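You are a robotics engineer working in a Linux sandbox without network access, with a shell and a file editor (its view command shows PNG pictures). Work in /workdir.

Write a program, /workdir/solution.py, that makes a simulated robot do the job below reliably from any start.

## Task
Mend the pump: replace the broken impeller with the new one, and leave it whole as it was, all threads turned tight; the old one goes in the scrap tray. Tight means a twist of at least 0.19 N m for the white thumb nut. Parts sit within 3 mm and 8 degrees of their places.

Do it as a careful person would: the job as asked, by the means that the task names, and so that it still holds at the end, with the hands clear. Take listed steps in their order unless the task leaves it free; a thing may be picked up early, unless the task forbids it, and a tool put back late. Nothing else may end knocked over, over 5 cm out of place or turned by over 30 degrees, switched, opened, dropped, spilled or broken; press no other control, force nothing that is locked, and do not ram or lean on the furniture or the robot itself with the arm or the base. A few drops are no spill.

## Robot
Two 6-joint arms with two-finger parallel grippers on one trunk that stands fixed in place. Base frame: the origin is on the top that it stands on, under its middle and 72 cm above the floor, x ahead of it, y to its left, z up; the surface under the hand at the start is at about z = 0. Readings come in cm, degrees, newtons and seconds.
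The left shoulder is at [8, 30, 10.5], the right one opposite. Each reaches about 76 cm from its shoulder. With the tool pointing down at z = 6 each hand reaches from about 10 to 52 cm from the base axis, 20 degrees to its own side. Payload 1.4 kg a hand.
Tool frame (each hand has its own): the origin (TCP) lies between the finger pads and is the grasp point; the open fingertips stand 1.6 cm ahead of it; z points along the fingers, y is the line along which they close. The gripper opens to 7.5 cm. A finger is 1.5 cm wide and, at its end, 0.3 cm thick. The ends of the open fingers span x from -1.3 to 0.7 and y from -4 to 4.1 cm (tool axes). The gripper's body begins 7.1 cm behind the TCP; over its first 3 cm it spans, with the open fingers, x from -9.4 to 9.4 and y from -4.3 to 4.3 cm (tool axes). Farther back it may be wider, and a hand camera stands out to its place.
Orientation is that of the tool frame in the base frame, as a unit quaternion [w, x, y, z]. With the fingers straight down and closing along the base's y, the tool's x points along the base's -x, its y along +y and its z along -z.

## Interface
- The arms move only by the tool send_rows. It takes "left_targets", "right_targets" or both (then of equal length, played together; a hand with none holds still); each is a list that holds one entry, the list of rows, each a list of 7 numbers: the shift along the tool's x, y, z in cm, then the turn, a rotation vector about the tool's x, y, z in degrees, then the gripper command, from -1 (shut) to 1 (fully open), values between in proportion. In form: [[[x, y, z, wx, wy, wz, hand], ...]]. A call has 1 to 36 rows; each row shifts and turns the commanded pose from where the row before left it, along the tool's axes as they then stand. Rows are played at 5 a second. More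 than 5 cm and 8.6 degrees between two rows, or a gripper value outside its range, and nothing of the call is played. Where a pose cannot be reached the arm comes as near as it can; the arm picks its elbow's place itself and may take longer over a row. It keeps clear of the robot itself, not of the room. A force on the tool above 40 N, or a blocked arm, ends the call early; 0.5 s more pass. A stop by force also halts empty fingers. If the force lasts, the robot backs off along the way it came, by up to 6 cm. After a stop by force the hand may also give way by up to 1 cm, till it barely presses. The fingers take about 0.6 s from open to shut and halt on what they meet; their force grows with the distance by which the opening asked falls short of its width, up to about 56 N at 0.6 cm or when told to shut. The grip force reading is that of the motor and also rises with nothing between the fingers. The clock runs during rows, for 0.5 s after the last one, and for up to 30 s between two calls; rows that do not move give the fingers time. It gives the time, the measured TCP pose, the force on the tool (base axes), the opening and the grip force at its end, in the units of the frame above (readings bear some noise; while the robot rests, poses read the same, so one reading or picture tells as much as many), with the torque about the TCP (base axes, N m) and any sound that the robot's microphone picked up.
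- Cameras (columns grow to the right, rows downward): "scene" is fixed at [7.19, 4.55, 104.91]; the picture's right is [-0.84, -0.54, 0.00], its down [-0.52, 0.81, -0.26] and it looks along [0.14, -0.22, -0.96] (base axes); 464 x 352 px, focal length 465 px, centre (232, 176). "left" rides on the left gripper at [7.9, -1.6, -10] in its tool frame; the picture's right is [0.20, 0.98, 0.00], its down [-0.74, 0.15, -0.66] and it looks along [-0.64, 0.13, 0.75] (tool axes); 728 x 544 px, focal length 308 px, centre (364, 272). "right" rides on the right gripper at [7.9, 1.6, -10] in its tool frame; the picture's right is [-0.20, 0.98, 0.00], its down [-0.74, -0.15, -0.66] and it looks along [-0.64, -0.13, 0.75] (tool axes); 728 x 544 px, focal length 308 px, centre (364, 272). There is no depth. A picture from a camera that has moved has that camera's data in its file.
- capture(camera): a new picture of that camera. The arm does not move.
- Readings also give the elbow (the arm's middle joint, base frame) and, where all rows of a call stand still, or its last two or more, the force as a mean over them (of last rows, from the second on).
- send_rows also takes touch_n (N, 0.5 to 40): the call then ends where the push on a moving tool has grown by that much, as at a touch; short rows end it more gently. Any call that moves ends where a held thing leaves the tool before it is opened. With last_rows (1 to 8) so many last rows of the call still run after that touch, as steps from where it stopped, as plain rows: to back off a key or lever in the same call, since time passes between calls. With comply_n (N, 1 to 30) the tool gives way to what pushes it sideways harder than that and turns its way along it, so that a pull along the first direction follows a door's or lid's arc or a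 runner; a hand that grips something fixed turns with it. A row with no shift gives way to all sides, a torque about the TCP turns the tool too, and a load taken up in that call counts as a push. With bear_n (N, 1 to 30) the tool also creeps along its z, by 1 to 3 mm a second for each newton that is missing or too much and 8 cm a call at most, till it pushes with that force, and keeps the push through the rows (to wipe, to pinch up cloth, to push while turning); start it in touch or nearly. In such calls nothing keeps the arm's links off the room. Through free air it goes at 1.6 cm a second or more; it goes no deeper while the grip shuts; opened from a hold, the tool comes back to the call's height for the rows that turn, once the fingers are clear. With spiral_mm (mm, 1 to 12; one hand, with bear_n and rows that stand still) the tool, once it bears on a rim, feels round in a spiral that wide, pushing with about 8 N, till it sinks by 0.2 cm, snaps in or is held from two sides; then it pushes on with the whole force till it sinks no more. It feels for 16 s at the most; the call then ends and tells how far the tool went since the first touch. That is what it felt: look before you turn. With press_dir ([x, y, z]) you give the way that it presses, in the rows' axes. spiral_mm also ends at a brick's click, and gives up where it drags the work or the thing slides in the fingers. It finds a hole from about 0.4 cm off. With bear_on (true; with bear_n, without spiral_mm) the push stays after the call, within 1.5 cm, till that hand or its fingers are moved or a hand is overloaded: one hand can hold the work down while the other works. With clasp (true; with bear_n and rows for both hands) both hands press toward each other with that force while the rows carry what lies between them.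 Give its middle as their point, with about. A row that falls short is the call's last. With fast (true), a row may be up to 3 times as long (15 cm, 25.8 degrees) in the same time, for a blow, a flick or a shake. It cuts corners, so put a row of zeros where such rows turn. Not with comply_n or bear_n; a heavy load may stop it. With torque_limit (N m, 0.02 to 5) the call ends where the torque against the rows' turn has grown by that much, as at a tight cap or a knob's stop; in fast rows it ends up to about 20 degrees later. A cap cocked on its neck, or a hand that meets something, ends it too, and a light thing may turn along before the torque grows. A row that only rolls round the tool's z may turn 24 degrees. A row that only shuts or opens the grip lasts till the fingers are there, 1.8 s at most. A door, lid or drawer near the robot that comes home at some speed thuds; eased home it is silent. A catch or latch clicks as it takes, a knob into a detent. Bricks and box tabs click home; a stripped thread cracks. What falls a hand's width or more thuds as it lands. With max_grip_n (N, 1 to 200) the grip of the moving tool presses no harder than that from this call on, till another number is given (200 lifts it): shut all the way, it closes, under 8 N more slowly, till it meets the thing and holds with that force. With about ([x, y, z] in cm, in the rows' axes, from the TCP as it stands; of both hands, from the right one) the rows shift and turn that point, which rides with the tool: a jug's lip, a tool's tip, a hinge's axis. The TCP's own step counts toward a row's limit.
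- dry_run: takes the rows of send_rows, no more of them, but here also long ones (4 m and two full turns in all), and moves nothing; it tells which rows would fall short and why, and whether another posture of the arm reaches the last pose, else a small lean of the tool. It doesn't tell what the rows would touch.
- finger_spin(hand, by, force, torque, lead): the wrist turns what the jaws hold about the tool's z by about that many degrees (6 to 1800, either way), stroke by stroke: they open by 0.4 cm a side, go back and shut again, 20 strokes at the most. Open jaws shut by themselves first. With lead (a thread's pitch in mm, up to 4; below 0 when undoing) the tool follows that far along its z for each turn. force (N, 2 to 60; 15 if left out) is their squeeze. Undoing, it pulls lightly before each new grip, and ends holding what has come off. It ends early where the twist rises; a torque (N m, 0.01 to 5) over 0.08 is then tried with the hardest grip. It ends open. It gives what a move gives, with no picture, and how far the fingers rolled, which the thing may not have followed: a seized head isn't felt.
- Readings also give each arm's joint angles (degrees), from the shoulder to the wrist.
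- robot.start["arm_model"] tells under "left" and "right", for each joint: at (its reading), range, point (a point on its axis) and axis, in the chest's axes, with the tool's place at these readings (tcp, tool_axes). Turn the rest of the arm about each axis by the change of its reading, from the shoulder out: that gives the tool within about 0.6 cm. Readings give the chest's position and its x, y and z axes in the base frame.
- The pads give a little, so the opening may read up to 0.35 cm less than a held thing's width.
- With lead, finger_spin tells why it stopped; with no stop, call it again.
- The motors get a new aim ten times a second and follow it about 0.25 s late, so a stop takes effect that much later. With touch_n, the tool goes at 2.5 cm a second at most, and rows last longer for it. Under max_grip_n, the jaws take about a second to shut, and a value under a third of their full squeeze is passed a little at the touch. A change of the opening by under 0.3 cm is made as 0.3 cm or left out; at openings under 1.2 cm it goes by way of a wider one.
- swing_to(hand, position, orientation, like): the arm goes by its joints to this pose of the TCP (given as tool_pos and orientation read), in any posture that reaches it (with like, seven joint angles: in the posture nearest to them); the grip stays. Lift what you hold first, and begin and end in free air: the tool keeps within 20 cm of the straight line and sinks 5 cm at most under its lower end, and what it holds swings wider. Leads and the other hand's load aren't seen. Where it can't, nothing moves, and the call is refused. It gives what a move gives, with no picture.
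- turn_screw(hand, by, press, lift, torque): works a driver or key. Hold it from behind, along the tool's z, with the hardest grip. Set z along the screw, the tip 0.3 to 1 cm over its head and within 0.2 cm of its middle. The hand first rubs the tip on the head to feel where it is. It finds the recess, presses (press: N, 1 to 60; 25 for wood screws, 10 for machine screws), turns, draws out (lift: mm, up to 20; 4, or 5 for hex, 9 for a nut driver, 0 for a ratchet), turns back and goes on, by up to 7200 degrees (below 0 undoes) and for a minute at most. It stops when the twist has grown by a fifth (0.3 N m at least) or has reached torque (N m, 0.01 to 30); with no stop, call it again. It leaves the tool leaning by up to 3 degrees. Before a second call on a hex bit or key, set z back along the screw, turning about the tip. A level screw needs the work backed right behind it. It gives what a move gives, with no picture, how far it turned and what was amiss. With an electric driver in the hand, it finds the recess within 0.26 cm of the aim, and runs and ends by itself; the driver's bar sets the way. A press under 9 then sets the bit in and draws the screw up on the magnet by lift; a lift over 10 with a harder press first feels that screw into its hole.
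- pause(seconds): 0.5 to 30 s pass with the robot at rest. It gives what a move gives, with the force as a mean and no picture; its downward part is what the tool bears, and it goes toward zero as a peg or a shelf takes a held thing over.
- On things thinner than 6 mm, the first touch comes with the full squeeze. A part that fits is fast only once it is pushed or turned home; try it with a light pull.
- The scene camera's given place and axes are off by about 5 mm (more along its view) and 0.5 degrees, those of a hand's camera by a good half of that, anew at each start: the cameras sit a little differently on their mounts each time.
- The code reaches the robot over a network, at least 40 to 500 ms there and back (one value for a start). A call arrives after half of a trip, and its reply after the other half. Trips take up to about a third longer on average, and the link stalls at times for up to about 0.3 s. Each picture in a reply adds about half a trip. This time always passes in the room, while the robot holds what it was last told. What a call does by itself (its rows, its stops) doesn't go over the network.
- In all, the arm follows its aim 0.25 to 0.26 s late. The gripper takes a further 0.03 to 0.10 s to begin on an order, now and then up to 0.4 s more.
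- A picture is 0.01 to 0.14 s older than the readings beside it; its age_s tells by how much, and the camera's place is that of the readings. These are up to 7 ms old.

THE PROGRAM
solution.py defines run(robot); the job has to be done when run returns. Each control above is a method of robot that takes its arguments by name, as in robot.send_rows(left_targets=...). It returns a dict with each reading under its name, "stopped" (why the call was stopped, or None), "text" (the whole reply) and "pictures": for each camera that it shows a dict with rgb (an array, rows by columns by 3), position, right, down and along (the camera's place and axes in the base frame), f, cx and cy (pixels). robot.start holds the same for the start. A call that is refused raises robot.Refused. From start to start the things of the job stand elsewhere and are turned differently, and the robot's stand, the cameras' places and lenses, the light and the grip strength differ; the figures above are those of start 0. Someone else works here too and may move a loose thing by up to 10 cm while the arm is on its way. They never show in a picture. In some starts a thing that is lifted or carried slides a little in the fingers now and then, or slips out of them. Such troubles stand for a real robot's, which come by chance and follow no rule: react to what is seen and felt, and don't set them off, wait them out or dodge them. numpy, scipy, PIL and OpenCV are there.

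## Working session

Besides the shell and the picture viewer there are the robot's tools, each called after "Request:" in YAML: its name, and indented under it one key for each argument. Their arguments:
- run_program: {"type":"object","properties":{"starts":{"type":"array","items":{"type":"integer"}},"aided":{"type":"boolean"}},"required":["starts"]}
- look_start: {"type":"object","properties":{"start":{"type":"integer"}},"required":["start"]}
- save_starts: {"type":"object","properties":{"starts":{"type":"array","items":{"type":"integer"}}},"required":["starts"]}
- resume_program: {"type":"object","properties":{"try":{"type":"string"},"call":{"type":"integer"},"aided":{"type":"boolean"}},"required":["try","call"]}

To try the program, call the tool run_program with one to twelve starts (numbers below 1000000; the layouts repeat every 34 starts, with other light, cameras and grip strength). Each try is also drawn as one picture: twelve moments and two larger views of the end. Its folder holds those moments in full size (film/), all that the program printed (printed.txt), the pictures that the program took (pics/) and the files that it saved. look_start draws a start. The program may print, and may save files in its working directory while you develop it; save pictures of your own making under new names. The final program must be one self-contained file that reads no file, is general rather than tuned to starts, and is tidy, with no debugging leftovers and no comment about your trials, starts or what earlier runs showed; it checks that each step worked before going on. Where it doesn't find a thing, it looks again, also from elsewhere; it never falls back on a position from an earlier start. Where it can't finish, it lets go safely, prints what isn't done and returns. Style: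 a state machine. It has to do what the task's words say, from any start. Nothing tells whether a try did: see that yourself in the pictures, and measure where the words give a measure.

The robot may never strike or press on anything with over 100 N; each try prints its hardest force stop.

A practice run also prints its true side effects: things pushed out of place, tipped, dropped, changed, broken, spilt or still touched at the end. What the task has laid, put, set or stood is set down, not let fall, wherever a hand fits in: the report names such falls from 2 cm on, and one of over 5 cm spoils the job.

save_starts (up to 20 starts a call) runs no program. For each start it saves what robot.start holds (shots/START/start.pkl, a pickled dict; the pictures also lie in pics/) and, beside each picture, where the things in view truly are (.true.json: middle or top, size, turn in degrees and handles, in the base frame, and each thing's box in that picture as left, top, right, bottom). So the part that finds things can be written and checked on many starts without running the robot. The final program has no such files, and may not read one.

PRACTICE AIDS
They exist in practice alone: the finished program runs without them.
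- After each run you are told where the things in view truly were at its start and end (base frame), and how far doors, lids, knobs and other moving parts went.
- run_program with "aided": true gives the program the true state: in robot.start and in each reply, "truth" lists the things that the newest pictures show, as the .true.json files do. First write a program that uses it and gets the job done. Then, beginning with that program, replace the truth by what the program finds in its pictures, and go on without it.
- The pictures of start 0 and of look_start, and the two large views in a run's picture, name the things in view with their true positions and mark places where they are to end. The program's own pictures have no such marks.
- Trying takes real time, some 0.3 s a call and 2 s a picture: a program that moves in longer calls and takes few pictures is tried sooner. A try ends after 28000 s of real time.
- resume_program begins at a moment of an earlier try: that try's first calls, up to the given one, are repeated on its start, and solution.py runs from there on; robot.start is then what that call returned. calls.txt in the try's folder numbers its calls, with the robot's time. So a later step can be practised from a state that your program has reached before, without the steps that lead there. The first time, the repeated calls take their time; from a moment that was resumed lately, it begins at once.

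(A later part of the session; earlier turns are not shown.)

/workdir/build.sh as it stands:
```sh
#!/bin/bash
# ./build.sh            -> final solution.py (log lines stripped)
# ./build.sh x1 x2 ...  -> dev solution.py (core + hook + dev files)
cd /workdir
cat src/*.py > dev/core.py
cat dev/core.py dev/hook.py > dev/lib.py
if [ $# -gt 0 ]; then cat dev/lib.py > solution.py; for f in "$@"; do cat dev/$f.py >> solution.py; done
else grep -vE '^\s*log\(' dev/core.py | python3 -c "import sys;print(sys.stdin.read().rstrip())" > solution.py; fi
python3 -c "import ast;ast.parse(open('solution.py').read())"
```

```bash
cd /workdir && cat src/f3_fitter.py
```

```text
# ---------------------------------------------------------------- work on the pump

class Fitter(Handler):
    """It also takes the parts off the pump and fits them on again."""

    THREAD = 6 * 360  # degrees from a nut's seat to the end of its stud
    PITCH = 0.1
    TIGHT = 0.40      # N m as read; the wrist's own friction is about 0.07 of it

    def back_off(self):
        """Take the hand straight up from where a step has failed. A part that sticks in the pump is left there."""
        arm, part = self.arm, self.load
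        if not part:
            arm.go(min(arm.gap + 1.5, 7.5))
        elif norm((arm.tool @ part.held - self.bench.pump @ part.seat)[:3, 3]) < part.entry + 0.3:
            if not self.draws(0.35):
                self.leave_in_pump()
        rise = self.bench.passing_height(self.grip[:2, 3]) + self.hang - self.grip[2, 3]
        if rise > 0:
            self.move(shifted(arm.tool, (0, 0, rise)), 2, shift=0.5, touch_n=15)

    # ---- the cover, the cap and the impellers

    def take_out(self, part):
        """Draw a part straight up out of the pump. For a cap that sits tight, the other hand holds the pump down."""
        arm, bench = self.arm, self.bench
        z, clear = part.seat[2, 3] + part.hold, 13.0 + part.hold
        yaws = [self.outward(bench.pump[:3, 3]) + roll for roll in self.ROLLS]
        yaws = [yaw for yaw in yaws if self.can_reach(bench.pump[:2, 3], (z, clear), yaw)]
        if not yaws:
            raise Trouble(f"the {part.name} is out of reach")
        roomy = (yaw for yaw in yaws if self.other.way_to_rim(gripping(*bench.pump[:2, 3], z, yaw)))
        yaw = next(roomy, yaws[0]) if part is bench.cap else yaws[0]
        arm.go(part.width + 2.0)
        self.come_over((0, 0), bench.ceiling, yaw)
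        self.glide(gripping(*bench.pump[:2, 3], z + 1, yaw), 3, shift=1.5)
        self.see_pump()
        x, y, floor = bench.pump[:3, 3]
        arm.settle(gripping(x, y, floor + z + part.proud, yaw), 0.12, 1.0)
        self.shut_on(part, shifted(bench.pump @ part.seat, (0, 0, part.proud)))
        part.proud = 0.0
        free = self.draws(0.35)
        if not free and part is bench.cap:
            with self.other.holding_pump_down():
                free = self.draws(0.7)
        if not free:
            self.leave_in_pump()
            raise Trouble(f"the {part.name} does not come out")
        self.glide(gripping(x, y, floor + clear, yaw), 3, shift=0.6)
        self.see_load(arm.look())

    def draws(self, give):
        """Pull the load up, a little harder each time; whether it came free before the pump gave by this much."""
        arm, before = self.arm, self.arm.tool
        for lift in np.arange(0.7, 2.1, 0.15):
            stop = self.move(shifted(before, (0, 0, lift)), 2, shift=0.25)
            went, pull = (arm.tool - before)[:3, 3], -arm.force[2]
            log("drawn", arm)
            if pull < 9 and went[2] > 0.4:
                return True
            if stop or pull > 32 or (pull > 9 and norm(went) > give):
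                break
        self.move(before, 2, shift=0.3)
        return False

    def bearing_depth(self, tool):
        """By how many steps the arm can bear down from this pose."""
        commands = (shifted(tool, k * downward(tool)) for k in range(1, 7))
        return len(list(takewhile(lambda command: self.arm.attains(command, 1) is not None, commands)))

    def way_to_rim(self, other_tool):
        """Tool poses that lay the shut fingers on the housing's rim, between two studs and clear of the other arm."""
        pump, obstacle = self.bench.pump, self.other.arm.body(self.other.arm.solve(other_tool))
        options = []
        for turn, lean, roll in product(range(-50, 51, 10), (55, 64, 73), (-90, -72, 72, 90)):
            yaw = self.outward(pump[:3, 3]) + turn
            tips = shifted(upright(*polar(-2.7, yaw), RIM, yaw), pump[:3, 3]) @ pose(turn=(0, -lean, 0))
            tool = tips @ FLIP @ pose((0, 0, -1.6), (0, 0, roll))
            aside = min(norm(apply(inv(pump) @ tool, (-1.2, 0, -1.4))[:2] - stud) for stud in STUDS)
            if aside > 2.3 and (room := self.room(tool, obstacle)) > 1.5:
                options.append((min(room, 3.5) + 2 * min(aside, 3.5) + abs(roll) / 90 + self.bearing_depth(tool), tool))
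        for _, tool in sorted(options, key=lambda option: -option[0]):
            back = tool @ pose((0, 0, -8))
            outlook = shifted(back, (0, 0, max(17.5 - (back @ self.arm.mount)[2, 3], 1.2)))
            way = [*self.curve(self.folded_pose(self.widest), outlook), shifted(tool @ pose((0, 0, -3)), (0, 0, 1.2))]
            if all(self.room(step, obstacle) > 1.5 for step in way[::-1]):
                return [*way, tool]
        return None

    def pump_from_aside(self):
        """The pump's pose as this arm reads it, by a look from the side."""
        view, pump, shape = self.arm.look(), self.bench.pump, self.bench.pump_outline()
        turns = spread_over(tilt=range(-8, 9, 2), yaw=range(-6, 7, 4))
        fits = []
        for depth in view.depths(apply(pump, shape.middle), sorted(range(-4, 5), key=abs)):
            if not fits or best_of(fits).score < 0.68:
                fits.append(view.find(shape, pump, (3, 3, 3, 8, 8, 8), 110, [depth + turn for turn in turns], 5))
        fit = best_of(fits)
        log("aside", view, fit)
        log("  off by", displacement(pump, fit.place, shape.middle))
        if fit.score < 0.5 or norm(displacement(pump, fit.place, shape.middle)[:3]) > 6:
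            raise Trouble(f"the {self.arm.side} camera does not find the pump's rim")
        return fit.place

    def pump_from_near(self, seen):
        """The same by a second look, from beside the rim."""
        view, shape = self.arm.look(), self.bench.pump_outline()
        steps = [depth + turn for depth in view.depths(apply(seen, shape.middle), (-0.7, 0, 0.7))
                 for turn in spread_over(tilt=(-1.5, 0, 1.5))]
        fit = view.find(shape, seen, (1, 1, 1, 2, 2, 2), 30, steps, 8)
        log("near", view, fit)
        log("  off by", displacement(seen, fit.place, shape.middle))
        return fit.place if fit.score > 0.55 else seen

    def bear_down(self, rim):
        """Press the fingers, which stand over this pose, onto the rim. The wrist gives, and the tips stay put."""
        arm, command = self.arm, shifted(rim, (0, 0, 0.3))
        for _ in range(10):
            self.glide(command, 2, shift=0.5)
            log("holding", (offset(rim, arm.tool), (arm.tool - rim)[:3, 3], arm.force))
            *aside, rise = (arm.tool - rim)[:3, 3]
            if rise < -1.8:
                raise Trouble("the fingers have missed the pump's rim")
            command = shifted(command, downward(arm.tool) - 0.6 * np.array([*aside, 0]))
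            if arm.force[2] > 12 or arm.attains(command, 1) is None:
                break

    @contextmanager
    def holding_pump_down(self):
        """Press on the housing's rim with the shut fingers, while the other hand pulls."""
        arm, way = self.arm, self.way_to_rim(self.other.arm.read)
        if way is None:
            raise Trouble("there is no room to hold the pump down")
        self.swing_folded(self.widest)
        near, rim = (inv(self.bench.pump) @ tool for tool in way[-2:])
        del way[-2:]
        try:
            self.glide(0.0, *way, 4, turn=14)
            pump = self.pump_from_aside()
            way.append(pump @ near)
            self.glide(way[-1], 4, shift=1.5)
            rim = self.pump_from_near(pump) @ rim
            way += [shifted(rim, (0, 0, 1.2)), rim]
            self.glide(way[-2], 2, shift=1.5)
            self.bear_down(rim)
            yield
        finally:
            reached = np.argmin([norm((arm.tool - tool)[:3, 3]) for tool in way])
            first, *rest = way[max(reached - 1, 0)::-1]
            self.glide(first, 2, shift=1)
            self.glide(*rest, self.folded_pose(self.widest), 7.5, turn=14)
            self.park()

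    def come_over(self, point, z, yaw):
        """Bring the empty hand over a point of the pump, as a picture from there shows it."""
        for _ in range(3):
            spot = apply(self.bench.pump, (*point[:2], 0))[:2]
            self.travel(gripping(*spot, z, yaw))
            self.see_pump(learn=True)
            if norm(apply(self.bench.pump, (*point[:2], 0))[:2] - spot) < 1.0:
                return
        raise Moved("the pump does not stay in its place")

    def over(self, goal, height):
        """The tool pose that holds the load this high over a pose in the pump."""
        return shifted(self.bench.pump @ goal, (0, 0, height)) @ inv(self.load.held)

    def height_over(self, goal):
        return float((self.arm.tool @ self.load.held - self.bench.pump @ goal)[2, 3])

    def bring(self):
        """Carry the load over its seat; gives the nearest pose in the pump in which it fits."""
        part, bench = self.load, self.bench
        seat = bench.pump @ part.seat
        facing = yaw_of(gripping(0, 0, 0, self.outward(seat[:3, 3])) @ part.held) - yaw_of(seat)
        goals = [part.seat @ upright(0, 0, 0, facing + wrap(-facing, part.period) + k * part.period)
                 for k in (0, -1, 1, -2, 2, -3, 3)]
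        top = bench.ceiling - part.seat[2, 3]
        goal = next((g for g in goals if self.is_free(self.over(g, 0)) and self.is_free(self.over(g, top))), goals[0])
        outside = [tool for tool in self.best_route(self.over(goal, top))
                   if norm((tool @ part.held - bench.pump)[:2, 3]) > part.radius + 7]
        if outside and not part.small:
            self.travel(outside[-1], 2)
            self.check_load()
        self.travel(self.over(goal, top))
        self.see_pump(self.check_load(), learn=True)
        return goal

    def line_up(self, goal):
        """Hold the load over its stud or shaft, by pictures that show both, and lower it till they meet."""
        arm, entry = self.arm, self.load.entry
        self.glide(self.over(goal, entry + 1.1), 2, shift=1.5)
        for _ in range(3):
            arm.settle(self.over(goal, entry + 0.8), 0.1)
            self.see_pump(self.check_load())
            log("lined", (offset(self.bench.pump @ goal, arm.tool @ self.load.held), arm.reply["clock"]))
            error = self.over(goal, entry) @ inv(arm.tool)
            if norm((error @ arm.tool - arm.tool)[:2, 3]) < 0.3 and norm(turn_of(error)) < 1.0:
                break
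        self.sink(goal, entry + 0.35)
        self.see_pump(self.check_load())
        log("lined", (offset(self.bench.pump @ goal, arm.tool @ self.load.held), arm.reply["clock"]))
        self.sink(goal, entry - 0.2)
        log("sunk", (offset(self.bench.pump @ goal, arm.tool @ self.load.held), arm.force))

    def sink(self, goal, height):
        """Lower the load in small steps, each of which also steers it back over the goal."""
        arm = self.arm
        for _ in range(8):
            *aside, rise = (self.over(goal, height) - arm.tool)[:3, 3]
            if norm(aside) > 1.2:
                raise Trouble(f"the {self.load.name} is no longer over its place")
            if rise > -0.08 or arm.force[2] > 7:
                break
            self.move(shifted(arm.aim, (*(0.7 * np.array(aside)), -0.17 if norm(aside) < 0.2 else -0.05)), 2)

    def press(self, goal, force, seconds, **options):
        """Push the load straight down; gives its height over the goal."""
        self.arm.push(force, seconds, **options)
        self.check_grip()
        log("press", self.arm)
        log("height", round(self.height_over(goal), 2))
        return self.height_over(goal)

    def feel_round(self, goal, force, reach):
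        """Press the load round in a spiral, then right the hand over where it has got to; gives its height."""
        arm, before = self.arm, self.arm.aim
        self.press(goal, force, 1, spiral_mm=reach)
        arm.catch_up()
        self.move(shifted(before, ((arm.tool - before) @ self.load.held)[:3, 3] - (0, 0, 0.2)), 2)
        log("righted", arm)
        log("height", round(self.height_over(goal), 2))
        return self.height_over(goal)

    def enter(self, goal, holds=None):
        """Bring the load down onto its stud or shaft, feeling round for it if need be; whether it went on, or holds.

        A picture misjudges depth most. Where the load lands beside its hole, the height of landing tells by how much.
        """
        part = self.load
        self.line_up(goal)
        height = landed = self.press(goal, 5, 1.4)
        if landed > part.inside:
            height = self.feel_round(goal, 8, 6)
        if holds() if holds else height < max(part.inside, landed - 0.16):
            return True
        part.misjudged += np.clip(part.entry - landed, -0.3, 0.3)
        self.move(shifted(self.arm.aim, (0, 0, 0.9)), 2, shift=0.3)
        return False

    def fit_in(self, push):
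        """Put the load on its shaft or studs and push it home. The cap has to be heard to snap in."""
        part, goal = self.load, self.bring()
        self.arm.heard = ""

        def is_down():
            return "snap" in self.arm.heard if part is self.bench.cap else self.height_over(goal) < 0.4

        if not any(self.enter(goal) for _ in range(4)):
            raise Trouble(f"the {part.name} does not go on")
        self.press(goal, push, 1.5 + 0.6 * self.height_over(goal))
        if not is_down():
            self.feel_round(goal, min(push + 6, 30), 4)
        if not is_down():
            raise Trouble(f"the {part.name} does not go home")
        self.leave_in_pump()

    def leave_in_pump(self):
        part, arm = self.load, self.arm
        part.fitted, part.berth, self.load = True, None, None
        arm.go(part.width + 1.6, 1, shifted(arm.aim, (0, 0, part.height - part.hold + 0.8)), 4, shift=1.5)

    def is_home(self, part):
        """See from over a fitted part how far it stands proud of its seat."""
        view = self.arm.look()
        self.see_pump(view)
        seat, steps = self.bench.pump @ part.seat, spread_over(z=np.arange(-0.2, part.entry + 0.4, 0.1))
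        fit = view.find(part.outline, seat, (0.05, 0.05, 1, 1, 1, 3), 0, steps)
        log("seated", view, fit)
        log("proud", offset(seat, fit.place))
        part.missed = fit.score < 0.45
        part.proud = 0.0 if part.missed else max(offset(seat, fit.place)[2], 0.0)
        return not part.missed and part.proud < 0.2

    def look_at_seat(self, part):
        """See whether a part that was missed is in the pump after all; if not, it is lost."""
        spot = (self.bench.pump @ part.seat)[:2, 3]
        yaw = self.best_yaw(spot, [self.bench.ceiling])
        self.arm.go(7.5)
        self.come_over(part.seat[:2, 3], self.bench.ceiling, self.outward(spot) if yaw is None else yaw)
        self.is_home(part)
        if part.missed:
            part.place, part.fitted, part.lost, part.fallen = self.bench.pump @ part.seat, False, True, True

    # ---- the thumb nuts

    def stud(self, nut):
        """The point at which the fingertips hold a nut on its stud."""
        rise = self.PITCH * np.clip(nut.undone, 0, self.THREAD) / 360
        return apply(self.bench.pump @ nut.seat, (0, 0, nut.hold + rise))

    def swing(self, nut):
        """The least, middle and greatest yaw at which the hand can turn a nut on its stud."""
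        centre = self.stud(nut)
        middle = self.best_yaw(centre, (8.7, 13.8))
        if middle is None:
            raise Trouble(f"{nut.name} is out of reach")
        ends = []
        for way in (-10, 10):
            yaw = middle
            while abs(yaw + way - self.outward(centre)) < 101 and self.can_reach(centre, (8.7, 10.6), yaw + way):
                yaw += way
            ends.append(yaw)
        if ends[1] - ends[0] < 30:
            raise Trouble(f"there is no room to turn {nut.name}")
        return ends[0], middle, ends[1]

    def yaw_about(self, centre):
        """The hand's yaw, counted from the direction of a point from the arm's foot."""
        return self.outward(centre) + wrap(yaw_of(self.grip) - self.outward(centre))

    def arc(self, centre, z, yaw, rate, start=None):
        """Tool poses round an upright line to this height and yaw, from the hand's own or the start's."""
        start = start or (self.grip[2, 3], self.yaw_about(centre))
        count = int(np.ceil(abs(yaw - start[1]) / rate + 1e-6))
        return [gripping(*centre[:2], *step) for step in np.linspace(start, (z, yaw), count + 1)[1:]]

    def stroke(self, nut, start, end, look=False, rate=14, **options):
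        """Grip the nut at the yaw start and turn it to the yaw end; gives why it stopped.

        The open hand swings back above the nut: lower down, the fingers' backs would catch the cover's spout.
        """
        centre, clear = self.stud(nut), (self.stud(nut)[2] + 1.4, self.yaw_about(self.stud(nut)))
        ready = [3.9, gripping(*centre[:2], *clear), *self.arc(centre, clear[0], start, 22, clear), gripping(*centre, start), 2]
        if look:
            self.glide(*ready, 2, turn=24)
            self.see_pump()
            centre = self.stud(nut)
            ready = [gripping(*centre, start)]
        rise = self.PITCH * (end - start) / 360
        turning = [*self.arc(centre, centre[2] + rise, end, rate, (centre[2], start)), 1]
        if options:
            self.glide(*ready, 0.0, turn=24)
            stop = self.move(*turning, turn=rate + 0.4, **options)
        else:
            stop = self.glide(*ready, 0.0, *turning, turn=24)
        log("stroke", self.arm)
        nut.missed = abs(self.arm.gap - nut.width) > 0.35
        if nut.missed:
            raise Trouble(f"the fingers did not get {nut.name}")
        nut.undone = max(nut.undone + self.yaw_about(centre) - start, 0.0)
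        return stop

    def comes_off(self):
        """Pull on the gripped nut, a little more each time; whether it follows."""
        before, aim, tool = self.grip[2, 3], self.arm.aim, self.arm.tool
        for lift in (0.45, 0.7, 0.95, 1.2, 1.45):
            self.move(shifted(aim, (0, 0, lift + before - (aim @ inv(LEANING))[2, 3])), 2, shift=0.25)
            log("pull", self.arm)
            if self.arm.force[2] < -6:
                break
            if self.grip[2, 3] - before > 0.55:
                return True
        self.move(shifted(aim, (0, 0, (tool - aim)[2, 3])))
        return False

    def reach_down_to(self, nut, middle, yaw):
        """Bring the open fingers round a nut on its stud, at this yaw."""
        self.arm.go(4.0)
        self.come_over(nut.seat[:2, 3], 12.5, middle)
        centre = self.stud(nut)
        self.glide(*self.arc(centre, 10.8, yaw, 20), 2, turn=24)
        self.glide(gripping(*centre, yaw), 1, shift=1)

    def unscrew(self, nut):
        """Turn a nut off its stud and lift it."""
        low, middle, high = self.swing(nut)
        self.reach_down_to(nut, middle, low)
        for count in range(int(1.5 * self.THREAD / (high - low))):
            self.stroke(nut, low, high, look=count % 4 == 1)
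            if nut.undone > self.THREAD - 280 and self.comes_off():
                break
        else:
            raise Trouble(f"{nut.name} does not come off")
        nut.fitted, nut.undone, self.load = False, self.THREAD, nut
        nut.held = nut.gripped = inv(LEANING) @ upright(0, 0, -nut.hold)
        centre, z = self.stud(nut), self.grip[2, 3] + 0.5
        self.glide(gripping(*centre[:2], z, high), *self.arc(centre, 13.8, middle, 14, (z, high)), 1, turn=24)

    def start_thread(self):
        """Set the nut in the hand on its stud and turn it till it holds."""
        nut, arm = self.load, self.arm
        low, middle, high = self.swing(nut)
        start, end = min(middle + 60, high), max(middle - 60, low)

        def holds():
            axis = pose((arm.tool @ nut.held)[:3, 3])
            turns = [upright(0, 0, self.PITCH * angle / 360 - 0.1, angle)
                     for angle in np.linspace(0, end - start, int((start - end) / 12) + 1)]
            self.move(*(axis @ turn @ inv(axis) @ arm.aim for turn in turns), 1, turn=24)
            log("started", arm)
            return not self.comes_off()

        self.bring()
        for _ in range(4):
            self.glide(*self.arc(self.stud(nut), 10.8, start, 14), 2, turn=24)
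            facing = yaw_of(arm.tool @ nut.held) - yaw_of(self.bench.pump)
            if self.enter(nut.seat @ upright(0, 0, 0, facing), holds):
                nut.fitted, nut.berth, nut.undone, self.load = True, None, self.THREAD + end - start, None
                return
        raise Trouble(f"{nut.name} does not take its thread")

    def run_down(self, nut):
        """Turn a started nut till it bears on the cover."""
        low, _, high = self.swing(nut)
        for count in range(int(1.5 * self.THREAD / (high - low))):
            rate = 8 if nut.undone - (high - low) < 320 else 14
            if self.stroke(nut, high, low, count % 4 == 0, rate, torque_limit=0.25):
                log("undone", round(nut.undone))
                return
        raise Trouble(f"{nut.name} does not come to its seat")

    def tighten(self, nut):
        """Turn a seated nut on in small steps till the wrist feels it tight."""
        arm = self.arm
        low, middle, high = self.swing(nut)
        start = min(max(middle + 20, low + 70), high)
        self.stroke(nut, start, start - 4, rate=4)
        centre = self.stud(nut)
        for yaw in np.arange(start - 8, low - 1, -3.0):
            self.move(gripping(*centre, yaw), 1)
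            log("twist", arm)
            if arm.torque[2] > self.TIGHT:
                break
        else:
            raise Trouble(f"{nut.name} does not get tight")
        arm.go(4.0, 1, gripping(*centre[:2], centre[2] + 2.2, yaw), 4, shift=1.5)
```

```bash
cd /workdir && cat src/g_job.py
```

```text
# ---------------------------------------------------------------- the job, as a state machine

class Job:
    """Each state is a method that does one step, checks it and gives the next state.

    When a step fails, the recovery states bring hands and parts into order and then take it up again.
    """

    TRIES = 7

    def __init__(self, robot):
        self.robot, self.bench = robot, Bench()
        self.workers = [Fitter(Arm(robot, side), self.bench) for side in ("right", "left")]
        self.main, self.helper = self.workers
        self.main.other, self.helper.other = self.helper, self.main
        self.done = set()           # the parts that are where they are to end
        self.surveyed = False       # whether the pump and the trays are known to be where they were seen
        self.state = self.survey
        self.step = self.fetch_spare  # the state of the job itself that is due
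        self.failures = 0

    def run(self):
        while self.state:
            log("STATE", self)
            try:
                working = self.state == self.step
                self.state = self.state()
                if working:
                    self.step, self.failures = self.state, 0
            except Exception as trouble:
                log("TRACE", trouble)
                print(f"{self.state.__name__}: {trouble}")
                self.surveyed &= not isinstance(trouble, Moved)
                self.failures += 1
                self.state = self.back_off if self.failures < self.TRIES else self.give_up

    def use(self, worker):
        """Make way for an arm."""
        worker.other.park()
        worker.unfold()
        worker.check_camera()
        return worker

    def fetch(self, part, worker, for_pump=True):
        """Have an arm pick a part up; if it lies beyond that arm's reach, the other sets it nearer."""
        self.bring_near(part, worker)
        self.use(worker).pick_up(part, for_pump)

    def bring_near(self, part, worker):
        effort = worker.effort(part)
        if effort and worker.other.effort(part) + 2 < effort:
            self.use(worker.other).pick_up(part, for_pump=False)
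            worker.other.lay_down(worker)

    # ---- getting ready

    def look(self):
        return View(self.robot.capture(camera="scene")["pictures"]["scene"])

    def survey(self):
        """Find the things on the table, moving the arms where they hide one."""
        bench, first = self.bench, self.bench.leaflet is None or self.bench.shelf is None
        missing = [bench.find_pump, bench.scrap.find, bench.spares.find] + [bench.find_leaflet] * first
        for worker, inward in [(None, 0), *((worker, inward) for inward in (0, 30, 60) for worker in self.workers)]:
            if worker and (worker.arm.side == "right" or bench.shelf is not None):
                worker.stand_by(inward, 20)
            for look in [self.look] + ([worker.arm.look] if inward else []):
                view = look()
                missing = [find for find in missing if not find(view)]
                if first:
                    bench.place_shelf()
                if not missing:
                    return self.get_ready
        raise Moved("the pump, the leaflet or a tray is not to be seen")

    def get_ready(self):
        """Give the pump to the nearer arm, and calibrate that arm on it."""
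        bench, from_afar = self.bench, self.bench.pump
        self.main, self.helper = sorted(self.workers, key=lambda w: norm(bench.pump[:2, 3] - w.arm.base))
        for worker in self.workers:
            worker.waiting = worker.arm.body(worker.arm.solve(worker.folded_pose(worker.rest_azimuth)))
        self.use(self.main).calibrate()
        shift = (*(bench.pump - from_afar)[:2, 3], 0)
        for tray in (bench.scrap, bench.spares):
            tray.place = shifted(tray.place, shift) if norm(shift) < 3.5 else tray.place
        if bench.new.gripped is None:
            bench.new.place = bench.spares.place @ pose((0, 0, Tray.FLOOR))
        self.surveyed = True
        return self.put_in_order

    def scrap_spot(self, worker):
        """A spot in the scrap tray that this arm reaches, or None."""
        centre = self.bench.scrap.place[:2, 3]
        spots = (centre - polar(nearer, worker.outward(centre)) for nearer in (0, 2))
        return next((spot for spot in spots if worker.reaches(spot, self.bench.old)), None)

    def fetch_spare(self):
        """Get the new impeller within the main arm's reach, and plan where the other parts will lie."""
        bench = self.bench
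        self.bring_near(bench.new, self.main)
        self.use(self.main)
        if self.scrap_spot(self.main) is None:
            self.main.free_spot(bench.old, self.helper)
        for part in (bench.cover, *bench.nuts, bench.cap):
            self.main.free_spot(part)
            log("berth", part.berth)
        return self.take_off_nut

    # ---- taking the pump apart

    def take_off_nut(self):
        nut = next((nut for nut in self.bench.nuts if nut.fitted), None)
        if nut is None:
            return self.take_off_cover
        self.use(self.main).unscrew(nut)
        self.main.lay_down()
        return self.take_off_nut

    def lay_aside(self, part, other=None):
        if part.fitted:
            self.use(self.main).take_out(part)
            self.main.lay_down(other)

    def take_off_cover(self):
        self.lay_aside(self.bench.cover)
        return self.take_off_cap

    def take_off_cap(self):
        self.lay_aside(self.bench.cap)
        return self.scrap_old_impeller

    def scrap_old_impeller(self):
        old, tray = self.bench.old, self.bench.scrap
        worker = next((w for w in (self.main, self.helper) if self.scrap_spot(w) is not None), None)
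        if worker is None:
            raise Moved("the scrap tray is out of reach")
        if worker is self.helper:
            self.lay_aside(old, self.helper)
        if old.fitted:
            self.use(worker).take_out(old)
        elif not tray.holds(old):
            self.fetch(old, worker, for_pump=False)
        for _ in range(3):
            if worker.load:
                spot = self.scrap_spot(worker)
                if spot is None or not tray.find(worker.hold_over(spot)):
                    raise Moved("the scrap tray is not where it was")
                if outside_box(tray.place, (*spot, 0), 2.8, 2.8) < 0:
                    worker.set_down(spot)
        if worker.load or not tray.holds(old):
            raise Trouble("the old impeller is not in the scrap tray")
        self.done.add(old)
        return self.fit_new_impeller

    # ---- putting it together

    def put_on(self, part, push):
        if part.fitted:
            self.use(self.main).take_out(part)
            self.main.lay_down()
        self.fetch(part, self.main)
        self.main.fit_in(push)
        if not self.main.is_home(part):
            raise Trouble(f"the {part.name} is not home")
        self.done.add(part)

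    def fit_new_impeller(self):
        self.put_on(self.bench.new, 8)
        return self.fit_cap

    def fit_cap(self):
        self.put_on(self.bench.cap, 28)
        return self.fit_cover

    def fit_cover(self):
        self.put_on(self.bench.cover, 8)
        return self.screw_on_nut

    def screw_on_nut(self):
        nut = next((nut for nut in self.bench.nuts if nut not in self.done), None)
        if nut is None:
            return self.stand_clear
        main = self.use(self.main)
        if nut.fitted and self.failures > 2:
            main.unscrew(nut)
            main.lay_down()
        if nut.fitted:
            main.reach_down_to(nut, *main.swing(nut)[1:])
        else:
            self.fetch(nut, main)
            main.start_thread()
        main.run_down(nut)
        main.tighten(nut)
        if not main.is_home(nut) and nut.undone > 300:
            raise Trouble(f"{nut.name} is not home")
        self.done.add(nut)
        return self.screw_on_nut

    def stand_clear(self):
        for worker in self.workers:
            worker.park()
        print("The pump is mended.")

    # ---- when a step has failed

    def back_off(self):
        for worker in self.workers:
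            if worker.arm.checked and not worker.folded:
                worker.back_off()
        return self.put_in_order if self.surveyed else self.survey

    def put_in_order(self):
        """Empty the hands, find any lost part, and take it out of the way if it lies on the pump or in a tray."""
        bench = self.bench
        for worker in self.workers:
            if worker.load:
                self.use(worker).lay_down()
        for part in bench.parts:
            if part.fitted and part.missed and part not in self.done:
                self.use(self.main).look_at_seat(part)
            if part.lost:
                workers = sorted(self.workers, key=lambda w: w.parked)
                if not any(self.use(worker).search(part) for worker in workers):
                    raise Trouble(f"the {part.name} is not to be found")
            tray = {bench.old: bench.scrap, bench.new: bench.spares}.get(part)
            if not part.fallen or bench.floor(part.spot) == 0 or (tray and tray.holds(part)):
                continue
            *aside, rise = offset(bench.pump @ part.seat, part.place)[:3]
            if part.standing and norm(aside) < 0.7 and -0.7 < rise < part.entry + 0.2:
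                part.fitted, part.undone, part.proud, part.place, part.fallen = True, Fitter.THREAD, max(rise, 0), None, False
                take = self.use(self.main).unscrew if part in bench.nuts else self.use(self.main).take_out
                take(part)
            else:
                self.fetch(part, self.main, for_pump=False)
            self.main.lay_down()
        return self.step

    def give_up(self):
        """Set down what the hands hold, take them away and say what is left to do."""
        for worker in self.workers:
            if not worker.arm.checked:
                continue
            with suppress(Exception):
                if worker.load:
                    worker.back_off()
                if worker.load:
                    worker.lay_down()
            with suppress(Exception):
                if worker.load:
                    worker.let_down(self.bench.floor(worker.grip[:2, 3]))
                worker.back_off()
                worker.park()
        left = [part.name for part in self.bench.parts if part not in self.done]
        print(f"Stopped at {self.step.__name__}. Not done: {', '.join(left) or 'taking the hands away'}.")


def run(robot):
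    Job(robot).run()
```

```bash
cd /workdir && ./build.sh xa && cp -r src old/src_run037
```

```text
(no output)
```

Request:
run_program:
  starts: [1029,1042,1052,1020,1021,1023,1026,1028,1031,1033,1037,1046]

```text
start 1029: the program ran to its end; ended at 1192 s after 491 calls; force stops 0; side effects: none; picture: runs/037_start1029/film.png
truly, at the start (base frame, cm): drain pump body middle [19.3, -3.6, 5.2], turned -120.0 degrees; new impeller middle [25.1, 22.3, 1.9], turned -88.0 degrees; grey pump cover middle [20.2, -4.2, 10.0], turned -120.0 degrees; orange shaft cap middle [19.3, -3.6, 10.3], turned -120.0 degrees; white thumb nut middle [23.9, -6.3, 9.2], turned -120.0 degrees; white thumb nut middle [19.2, 1.8, 9.2], turned -120.0 degrees; white thumb nut middle [14.6, -6.4, 9.2], turned -120.0 degrees; scrap tray top [25.1, -32.2, 0.4], turned -74.0 degrees; blue spares tray middle [25.1, 22.3, 0.6], turned -88.0 degrees; scrap tray middle [25.1, -32.2, 1.3], turned -74.0 degrees; pump leaflet middle [58.3, -4.8, 13.3], turned -93.0 degrees
truly, at the end (base frame, cm): drain pump body middle [19.3, -3.8, 5.2], turned -119.0 degrees; new impeller middle [19.3, -3.9, 8.0], turned -119.0 degrees; grey pump cover middle [20.3, -4.4, 10.0], turned -119.0 degrees; orange shaft cap middle [19.3, -3.8, 10.3], turned -119.0 degrees; white thumb nut middle [24.0, -6.4, 9.2], turned -162.0 degrees; white thumb nut middle [19.1, 1.5, 9.2], turned -155.0 degrees; white thumb nut middle [14.7, -6.7, 9.2], turned -114.0 degrees; broken impeller middle [25.3, -31.9, 1.9], turned -148.0 degrees; scrap tray top [25.1, -32.2, 0.4], turned -74.0 degrees; scrap tray middle [25.1, -32.2, 1.3], turned -74.0 degrees; blue spares tray middle [25.1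, 22.3, 0.6], turned -88.0 degrees
The pump is mended.

start 1042: the program ran to its end; ended at 1259 s after 490 calls; force stops 0; side effects: none; picture: runs/037_start1042/film.png
truly, at the start (base frame, cm): drain pump body middle [18.1, -3.3, 5.2], turned -57.0 degrees; new impeller middle [26.1, 27.1, 1.9], turned -90.0 degrees; grey pump cover middle [19.0, -2.7, 10.0], turned -57.0 degrees; orange shaft cap middle [18.1, -3.3, 10.3], turned -57.0 degrees; white thumb nut middle [22.6, -0.3, 9.2], turned -57.0 degrees; white thumb nut middle [13.2, -0.8, 9.2], turned -57.0 degrees; white thumb nut middle [18.4, -8.7, 9.2], turned -57.0 degrees; scrap tray top [23.3, -23.6, 0.4], turned -93.0 degrees; blue spares tray middle [26.1, 27.1, 0.6], turned -90.0 degrees; scrap tray middle [23.3, -23.6, 1.3], turned -93.0 degrees; pump leaflet middle [56.2, -0.7, 13.3], turned -94.0 degrees
truly, at the end (base frame, cm): drain pump body middle [18.0, -3.3, 5.2], turned -57.0 degrees; new impeller middle [18.0, -3.4, 8.0], turned -116.0 degrees; grey pump cover middle [18.9, -2.8, 10.0], turned -57.0 degrees; orange shaft cap middle [18.0, -3.3, 10.3], turned -58.0 degrees; white thumb nut middle [22.5, -0.4, 9.2], turned -92.0 degrees; white thumb nut middle [13.2, -0.9, 9.2], turned -72.0 degrees; white thumb nut middle [18.3, -8.7, 9.2], turned -90.0 degrees; broken impeller middle [23.6, -22.9, 1.9], turned -59.0 degrees; scrap tray top [23.3, -23.6, 0.4], turned -93.0 degrees; blue spares tray middle [26.1, 27.1, 0.6], turned -90.0 degrees; scrap tray middle [23.3, -23.6, 1.3], turned -93.0 degrees
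The pump is mended.

start 1052: the program ran to its end; ended at 1193 s after 490 calls; force stops 0; side effects: none; picture: runs/037_start1052/film.png
truly, at the start (base frame, cm): drain pump body middle [18.7, -9.8, 5.2], turned -146.0 degrees; new impeller middle [25.3, 14.6, 1.9], turned -102.0 degrees; grey pump cover middle [19.3, -10.7, 10.0], turned -146.0 degrees; orange shaft cap middle [18.7, -9.8, 10.3], turned -146.0 degrees; white thumb nut middle [21.7, -14.2, 9.2], turned -146.0 degrees; white thumb nut middle [21.0, -4.9, 9.2], turned -146.0 degrees; white thumb nut middle [13.3, -10.2, 9.2], turned -146.0 degrees; scrap tray top [23.9, -41.1, 0.4], turned -86.0 degrees; blue spares tray middle [25.3, 14.6, 0.6], turned -102.0 degrees; scrap tray middle [23.9, -41.1, 1.3], turned -86.0 degrees; pump leaflet middle [58.6, -13.4, 13.3], turned -87.0 degrees
truly, at the end (base frame, cm): drain pump body middle [18.6, -10.2, 5.2], turned -148.0 degrees; grey pump cover middle [19.1, -11.2, 10.0], turned -148.0 degrees; orange shaft cap middle [18.6, -10.2, 10.3], turned -143.0 degrees; white thumb nut middle [21.4, -14.8, 9.2], turned 173.0 degrees; white thumb nut middle [21.1, -5.4, 9.2], turned 175.0 degrees; white thumb nut middle [13.2, -10.3, 9.2], turned -48.0 degrees; broken impeller middle [23.3, -40.1, 1.9], turned 165.0 degrees; scrap tray middle [23.9, -41.1, 1.3], turned -86.0 degrees; blue spares tray middle [25.3, 14.6, 0.6], turned -102.0 degrees; pump leaflet middle [58.6, -13.4, 13.3], turned -87.0 degrees
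The pump is mended.

start 1020: the program ran to its end; ended at 1611 s after 646 calls; force stops 0; side effects: none; picture: runs/037_start1020/film.png
truly, at the start (base frame, cm): drain pump body middle [21.7, -16.0, 5.2], turned -35.0 degrees; new impeller middle [24.2, 13.2, 1.9], turned -74.0 degrees; grey pump cover middle [22.3, -15.1, 10.0], turned -35.0 degrees; orange shaft cap middle [21.7, -16.0, 10.3], turned -35.0 degrees; white thumb nut middle [24.8, -11.6, 9.2], turned -35.0 degrees; white thumb nut middle [16.3, -15.5, 9.2], turned -35.0 degrees; white thumb nut middle [23.9, -20.9, 9.2], turned -35.0 degrees; scrap tray top [22.7, -38.0, 0.4], turned -75.0 degrees; scrap tray middle [22.7, -38.0, 1.3], turned -75.0 degrees; pump leaflet middle [58.2, -14.3, 13.3], turned -92.0 degrees; blue spares tray middle [24.2, 13.2, 0.6], turned -74.0 degrees
truly, at the end (base frame, cm): drain pump body middle [16.0, -16.4, 5.2], turned -33.0 degrees; grey pump cover middle [16.5, -15.5, 10.0], turned -33.0 degrees; orange shaft cap middle [16.0, -16.4, 10.3], turned -23.0 degrees; white thumb nut middle [18.9, -11.9, 9.2], turned -80.0 degrees; white thumb nut middle [10.6, -16.2, 9.2], turned 87.0 degrees; white thumb nut middle [18.5, -21.2, 9.2], turned -160.0 degrees; broken impeller middle [22.9, -37.8, 1.9], turned -49.0 degrees; scrap tray top [22.7, -38.0, 0.4], turned -75.0 degrees; scrap tray middle [22.7, -38.0, 1.3], turned -75.0 degrees; blue spares tray middle [24.2, 13.2, 0.6], turned -74.0 degrees; pump leaflet middle [58.2, -14.3, 13.3], turned -92.0 degrees
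take_off_cap: the cap does not come out
take_off_cap: the left arm was stopped: stopped in row 7 (left hand): the arm was blocked; the commanded pose is now the measured one
take_off_cap: the left camera does not find the pump's rim
take_off_cap: the left camera does not find the pump's rim
take_off_cap: the left camera does not find the pump's rim
take_off_cap: the left camera does not find the pump's rim
fit_cover: the cover is not where it was
The pump is mended.

start 1021: the program ran to its end; ended at 1320 s after 509 calls; force stops 0; side effects: none; picture: runs/037_start1021/film.png
truly, at the start (base frame, cm): drain pump body middle [18.2, -6.4, 5.2], turned -78.0 degrees; new impeller middle [24.4, 23.9, 1.9], turned -111.0 degrees; grey pump cover middle [19.3, -6.2, 10.0], turned -78.0 degrees; orange shaft cap middle [18.2, -6.4, 10.3], turned -78.0 degrees; white thumb nut middle [23.5, -5.3, 9.2], turned -78.0 degrees; white thumb nut middle [14.6, -2.4, 9.2], turned -78.0 degrees; white thumb nut middle [16.5, -11.5, 9.2], turned -78.0 degrees; broken impeller middle [18.2, -6.4, 8.0], turned -78.0 degrees; scrap tray top [22.5, -31.7, 0.4], turned -72.0 degrees; blue spares tray middle [24.4, 23.9, 0.6], turned -111.0 degrees; scrap tray middle [22.5, -31.7, 1.3], turned -72.0 degrees; pump leaflet middle [59.7, -2.0, 13.3], turned -88.0 degrees
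truly, at the end (base frame, cm): drain pump body middle [18.0, -6.4, 5.2], turned -78.0 degrees; new impeller middle [18.0, -6.4, 8.0], turned -79.0 degrees; grey pump cover middle [19.0, -6.2, 10.0], turned -78.0 degrees; orange shaft cap middle [18.0, -6.4, 10.3], turned -74.0 degrees; white thumb nut middle [23.3, -5.2, 9.2], turned -112.0 degrees; white thumb nut middle [14.4, -2.3, 9.2], turned -67.0 degrees; white thumb nut middle [16.3, -11.5, 9.2], turned 6.0 degrees; broken impeller middle [22.9, -31.5, 1.9], turned -84.0 degrees; scrap tray top [22.5, -31.7, 0.4], turned -72.0 degrees; scrap tray middle [22.5, -31.7, 1.3], turned -72.0 degrees; blue spares tray middle [24.4, 23.9, 0.6], turned -111.0 degrees
fit_cap: the cap has slid in the fingers
The pump is mended.

start 1023: the program ran to its end; ended at 1238 s after 487 calls; force stops 0; side effects: none; picture: runs/037_start1023/film.png
truly, at the start (base frame, cm): drain pump body middle [26.7, -6.6, 5.2], turned -101.0 degrees; new impeller middle [23.9, 23.7, 1.9], turned -91.0 degrees; grey pump cover middle [27.8, -6.8, 10.0], turned -101.0 degrees; white thumb nut middle [32.0, -7.6, 9.2], turned -101.0 degrees; white thumb nut middle [24.9, -1.5, 9.2], turned -101.0 degrees; white thumb nut middle [23.2, -10.7, 9.2], turned -101.0 degrees; scrap tray top [22.9, -29.5, 0.4], turned -77.0 degrees; blue spares tray middle [23.9, 23.7, 0.6], turned -91.0 degrees; scrap tray middle [22.9, -29.5, 1.3], turned -77.0 degrees; pump leaflet middle [58.4, -3.6, 13.3], turned -92.0 degrees
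truly, at the end (base frame, cm): drain pump body middle [26.7, -6.6, 5.2], turned -100.0 degrees; new impeller middle [26.7, -6.6, 8.0], turned -99.0 degrees; grey pump cover middle [27.8, -6.8, 10.0], turned -100.0 degrees; white thumb nut middle [32.0, -7.5, 9.2], turned -124.0 degrees; white thumb nut middle [24.8, -1.5, 9.2], turned -101.0 degrees; white thumb nut middle [23.2, -10.8, 9.2], turned -138.0 degrees; broken impeller middle [22.3, -28.3, 1.9], turned -80.0 degrees; scrap tray top [22.9, -29.5, 0.4], turned -77.0 degrees; scrap tray middle [22.9, -29.5, 1.3], turned -77.0 degrees; blue spares tray middle [23.9, 23.7, 0.6], turned -91.0 degrees
screw_on_nut: the thumb nut 2 is not where it was
The pump is mended.

start 1026: the program ran to its end; ended at 1371 s after 553 calls; force stops 0; side effects: none; picture: runs/037_start1026/film.png
truly, at the start (base frame, cm): drain pump body middle [20.2, -4.4, 5.2], turned -51.0 degrees; new impeller middle [24.9, 22.0, 1.9], turned -83.0 degrees; grey pump cover middle [21.0, -3.7, 10.0], turned -51.0 degrees; orange shaft cap middle [20.2, -4.4, 10.3], turned -51.0 degrees; white thumb nut middle [24.4, -1.0, 9.2], turned -51.0 degrees; white thumb nut middle [15.1, -2.5, 9.2], turned -51.0 degrees; white thumb nut middle [21.1, -9.7, 9.2], turned -51.0 degrees; scrap tray top [22.8, -29.8, 0.4], turned -96.0 degrees; blue spares tray middle [24.9, 22.0, 0.6], turned -83.0 degrees; scrap tray middle [22.8, -29.8, 1.3], turned -96.0 degrees; pump leaflet middle [59.7, -5.5, 13.3], turned -96.0 degrees
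truly, at the end (base frame, cm): drain pump body middle [19.9, -5.0, 5.2], turned -48.0 degrees; new impeller middle [19.9, -5.0, 8.0], turned -109.0 degrees; grey pump cover middle [20.6, -4.3, 10.0], turned -48.0 degrees; orange shaft cap middle [19.9, -5.0, 10.3], turned -45.0 degrees; white thumb nut middle [23.9, -1.4, 9.2], turned -75.0 degrees; white thumb nut middle [14.8, -3.3, 9.2], turned 8.0 degrees; white thumb nut middle [21.0, -10.3, 9.2], turned -99.0 degrees; broken impeller middle [23.1, -29.1, 1.9], turned -48.0 degrees; scrap tray top [22.8, -29.8, 0.4], turned -96.0 degrees; scrap tray middle [22.8, -29.8, 1.3], turned -96.0 degrees; blue spares tray middle [27.7, 19.7, 0.6], turned -92.0 degrees
take_off_nut: the thumb nut 2 slipped out of the fingers
screw_on_nut: the fingers did not get the thumb nut 2
The pump is mended.

start 1028: the program ran to its end; ended at 1202 s after 491 calls; force stops 0; side effects: none; picture: runs/037_start1028/film.png
truly, at the start (base frame, cm): drain pump body middle [24.1, 19.6, 5.2], turned -26.0 degrees; new impeller middle [25.7, 44.4, 1.9], turned -100.0 degrees; grey pump cover middle [24.6, 20.6, 10.0], turned -26.0 degrees; orange shaft cap middle [24.1, 19.6, 10.3], turned -26.0 degrees; white thumb nut middle [26.5, 24.4, 9.2], turned -26.0 degrees; white thumb nut middle [18.7, 19.2, 9.2], turned -26.0 degrees; white thumb nut middle [27.2, 15.1, 9.2], turned -26.0 degrees; scrap tray top [23.9, -9.6, 0.4], turned -118.0 degrees; pump leaflet middle [59.7, 16.6, 13.3], turned -86.0 degrees; blue spares tray middle [25.7, 44.4, 0.6], turned -100.0 degrees; scrap tray middle [23.9, -9.6, 1.3], turned -118.0 degrees
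truly, at the end (base frame, cm): drain pump body middle [23.2, 20.1, 5.2], turned -26.0 degrees; grey pump cover middle [23.7, 21.1, 10.0], turned -26.0 degrees; orange shaft cap middle [23.2, 20.1, 10.3], turned -21.0 degrees; white thumb nut middle [25.5, 25.0, 9.2], turned 94.0 degrees; white thumb nut middle [17.8, 19.7, 9.2], turned 106.0 degrees; white thumb nut middle [26.2, 15.7, 9.2], turned 76.0 degrees; broken impeller middle [23.9, -9.7, 1.9], turned -56.0 degrees; scrap tray top [23.9, -9.6, 0.4], turned -118.0 degrees; blue spares tray middle [25.7, 44.4, 0.6], turned -100.0 degrees; scrap tray middle [23.9, -9.6, 1.3], turned -118.0 degrees; pump leaflet middle [59.7, 16.6, 13.3], turned -86.0 degrees
The pump is mended.

start 1031: the program ran to its end; ended at 1384 s after 536 calls; force stops 0; side effects: none; picture: runs/037_start1031/film.png
truly, at the start (base frame, cm): drain pump body middle [24.1, -13.2, 5.2], turned -108.0 degrees; new impeller middle [23.9, 13.0, 1.9], turned -92.0 degrees; grey pump cover middle [25.2, -13.5, 10.0], turned -108.0 degrees; orange shaft cap middle [24.1, -13.2, 10.3], turned -108.0 degrees; white thumb nut middle [29.3, -14.8, 9.2], turned -108.0 degrees; white thumb nut middle [23.0, -7.9, 9.2], turned -108.0 degrees; white thumb nut middle [20.1, -16.8, 9.2], turned -108.0 degrees; scrap tray top [22.2, -41.2, 0.4], turned -123.0 degrees; blue spares tray middle [23.9, 13.0, 0.6], turned -92.0 degrees; pump leaflet middle [57.0, -15.4, 13.3], turned -96.0 degrees; scrap tray middle [22.2, -41.2, 1.3], turned -123.0 degrees
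truly, at the end (base frame, cm): drain pump body middle [24.1, -13.2, 5.2], turned -106.0 degrees; new impeller middle [24.1, -13.2, 8.0], turned -47.0 degrees; grey pump cover middle [25.1, -13.5, 10.0], turned -106.0 degrees; orange shaft cap middle [24.1, -13.2, 10.3], turned -104.0 degrees; white thumb nut middle [29.3, -14.7, 9.2], turned 152.0 degrees; white thumb nut middle [22.8, -8.0, 9.2], turned -158.0 degrees; white thumb nut middle [20.2, -17.0, 9.2], turned -146.0 degrees; broken impeller middle [23.6, -41.2, 1.9], turned -142.0 degrees; scrap tray middle [22.2, -41.2, 1.3], turned -123.0 degrees; blue spares tray middle [23.9, 13.0, 0.6], turned -92.0 degrees; pump leaflet middle [57.0, -15.4, 13.3], turned -96.0 degrees
fit_cap: the cap has slid in the fingers
screw_on_nut: the thumb nut 2 slipped out of the fingers
The pump is mended.

start 1033: the program ran to its end; ended at 1365 s after 488 calls; force stops 0; side effects: none; picture: runs/037_start1033/film.png
truly, at the start (base frame, cm): drain pump body middle [27.0, -11.5, 5.2], turned -81.0 degrees; new impeller middle [25.7, 13.4, 1.9], turned -89.0 degrees; grey pump cover middle [28.1, -11.4, 10.0], turned -81.0 degrees; orange shaft cap middle [27.0, -11.5, 10.3], turned -81.0 degrees; white thumb nut middle [32.3, -10.7, 9.2], turned -81.0 degrees; white thumb nut middle [23.6, -7.4, 9.2], turned -81.0 degrees; white thumb nut middle [25.1, -16.6, 9.2], turned -81.0 degrees; scrap tray top [23.9, -41.2, 0.4], turned -79.0 degrees; blue spares tray middle [25.7, 13.4, 0.6], turned -89.0 degrees; scrap tray middle [23.9, -41.2, 1.3], turned -79.0 degrees; pump leaflet middle [56.2, -12.2, 13.3], turned -95.0 degrees
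truly, at the end (base frame, cm): drain pump body middle [26.2, -11.9, 5.2], turned -77.0 degrees; grey pump cover middle [27.2, -11.6, 10.0], turned -77.0 degrees; orange shaft cap middle [26.2, -11.9, 10.3], turned -80.0 degrees; white thumb nut middle [31.5, -10.7, 9.2], turned -112.0 degrees; white thumb nut middle [22.5, -8.0, 9.2], turned -96.0 degrees; white thumb nut middle [24.6, -17.1, 9.2], turned -105.0 degrees; broken impeller middle [23.7, -40.9, 1.9], turned -112.0 degrees; scrap tray top [23.9, -41.2, 0.4], turned -79.0 degrees; scrap tray middle [23.9, -41.2, 1.3], turned -79.0 degrees; blue spares tray middle [25.7, 13.4, 0.6], turned -89.0 degrees; pump leaflet middle [56.2, -12.2, 13.3], turned -95.0 degrees
The pump is mended.

start 1037: the program ran to its end; ended at 1251 s after 534 calls; force stops 0; side effects: none; picture: runs/037_start1037/film.png
truly, at the start (base frame, cm): drain pump body middle [35.1, 18.8, 5.2], turned -113.0 degrees; new impeller middle [25.7, 44.4, 1.9], turned -78.0 degrees; grey pump cover middle [36.1, 18.4, 10.0], turned -113.0 degrees; orange shaft cap middle [35.1, 18.8, 10.3], turned -113.0 degrees; white thumb nut middle [40.0, 16.7, 9.2], turned -113.0 degrees; white thumb nut middle [34.4, 24.2, 9.2], turned -113.0 degrees; white thumb nut middle [30.7, 15.6, 9.2], turned -113.0 degrees; scrap tray top [25.8, -9.8, 0.4], turned -115.0 degrees; blue spares tray middle [25.7, 44.4, 0.6], turned -78.0 degrees; pump leaflet middle [59.4, 13.9, 13.3], turned -94.0 degrees; scrap tray middle [25.8, -9.8, 1.3], turned -115.0 degrees
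truly, at the end (base frame, cm): drain pump body middle [35.0, 18.9, 5.2], turned -113.0 degrees; grey pump cover middle [36.0, 18.5, 10.0], turned -113.0 degrees; white thumb nut middle [39.9, 16.8, 9.2], turned -7.0 degrees; white thumb nut middle [34.3, 24.3, 9.2], turned 9.0 degrees; white thumb nut middle [30.7, 15.7, 9.2], turned -8.0 degrees; broken impeller middle [25.9, -9.6, 1.9], turned -156.0 degrees; scrap tray top [25.8, -9.8, 0.4], turned -115.0 degrees; blue spares tray middle [25.7, 44.4, 0.6], turned -78.0 degrees; scrap tray middle [25.8, -9.8, 1.3], turned -115.0 degrees; pump leaflet middle [59.4, 13.9, 13.3], turned -94.0 degrees
The pump is mended.

start 1046: the program ran to its end; ended at 1498 s after 563 calls; force stops 0; side effects: none; picture: runs/037_start1046/film.png
truly, at the start (base frame, cm): drain pump body middle [15.5, 14.2, 5.2], turned -154.0 degrees; new impeller middle [20.1, 37.7, 1.9], turned -89.0 degrees; grey pump cover middle [16.0, 13.3, 10.0], turned -154.0 degrees; orange shaft cap middle [15.5, 14.2, 10.3], turned -154.0 degrees; white thumb nut middle [17.9, 9.4, 9.2], turned -154.0 degrees; white thumb nut middle [18.5, 18.7, 9.2], turned -154.0 degrees; white thumb nut middle [10.2, 14.6, 9.2], turned -154.0 degrees; scrap tray top [18.9, -16.9, 0.4], turned -89.0 degrees; pump leaflet middle [52.7, 10.4, 13.3], turned -89.0 degrees; blue spares tray middle [20.1, 37.7, 0.6], turned -89.0 degrees; scrap tray middle [18.9, -16.9, 1.3], turned -89.0 degrees
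truly, at the end (base frame, cm): drain pump body middle [15.5, 14.8, 5.2], turned -155.0 degrees; grey pump cover middle [16.0, 13.9, 10.0], turned -155.0 degrees; orange shaft cap middle [15.5, 14.8, 10.3], turned -158.0 degrees; white thumb nut middle [17.8, 9.9, 9.2], turned -3.0 degrees; white thumb nut middle [18.7, 19.2, 9.2], turned -46.0 degrees; white thumb nut middle [10.2, 15.4, 9.2], turned -171.0 degrees; broken impeller middle [18.5, -16.5, 1.9], turned -171.0 degrees; scrap tray top [18.9, -16.9, 0.4], turned -89.0 degrees; blue spares tray middle [20.1, 37.7, 0.6], turned -89.0 degrees; scrap tray middle [18.9, -16.9, 1.3], turned -89.0 degrees; pump leaflet middle [52.7, 10.4, 13.3], turned -89.0 degrees
fit_cap: the cap slipped out of the fingers
fit_cover: the pump is not where it was
get_ready: the left camera does not find the pump
screw_on_nut: the thumb nut 1 is not where it was
The pump is mended.
```

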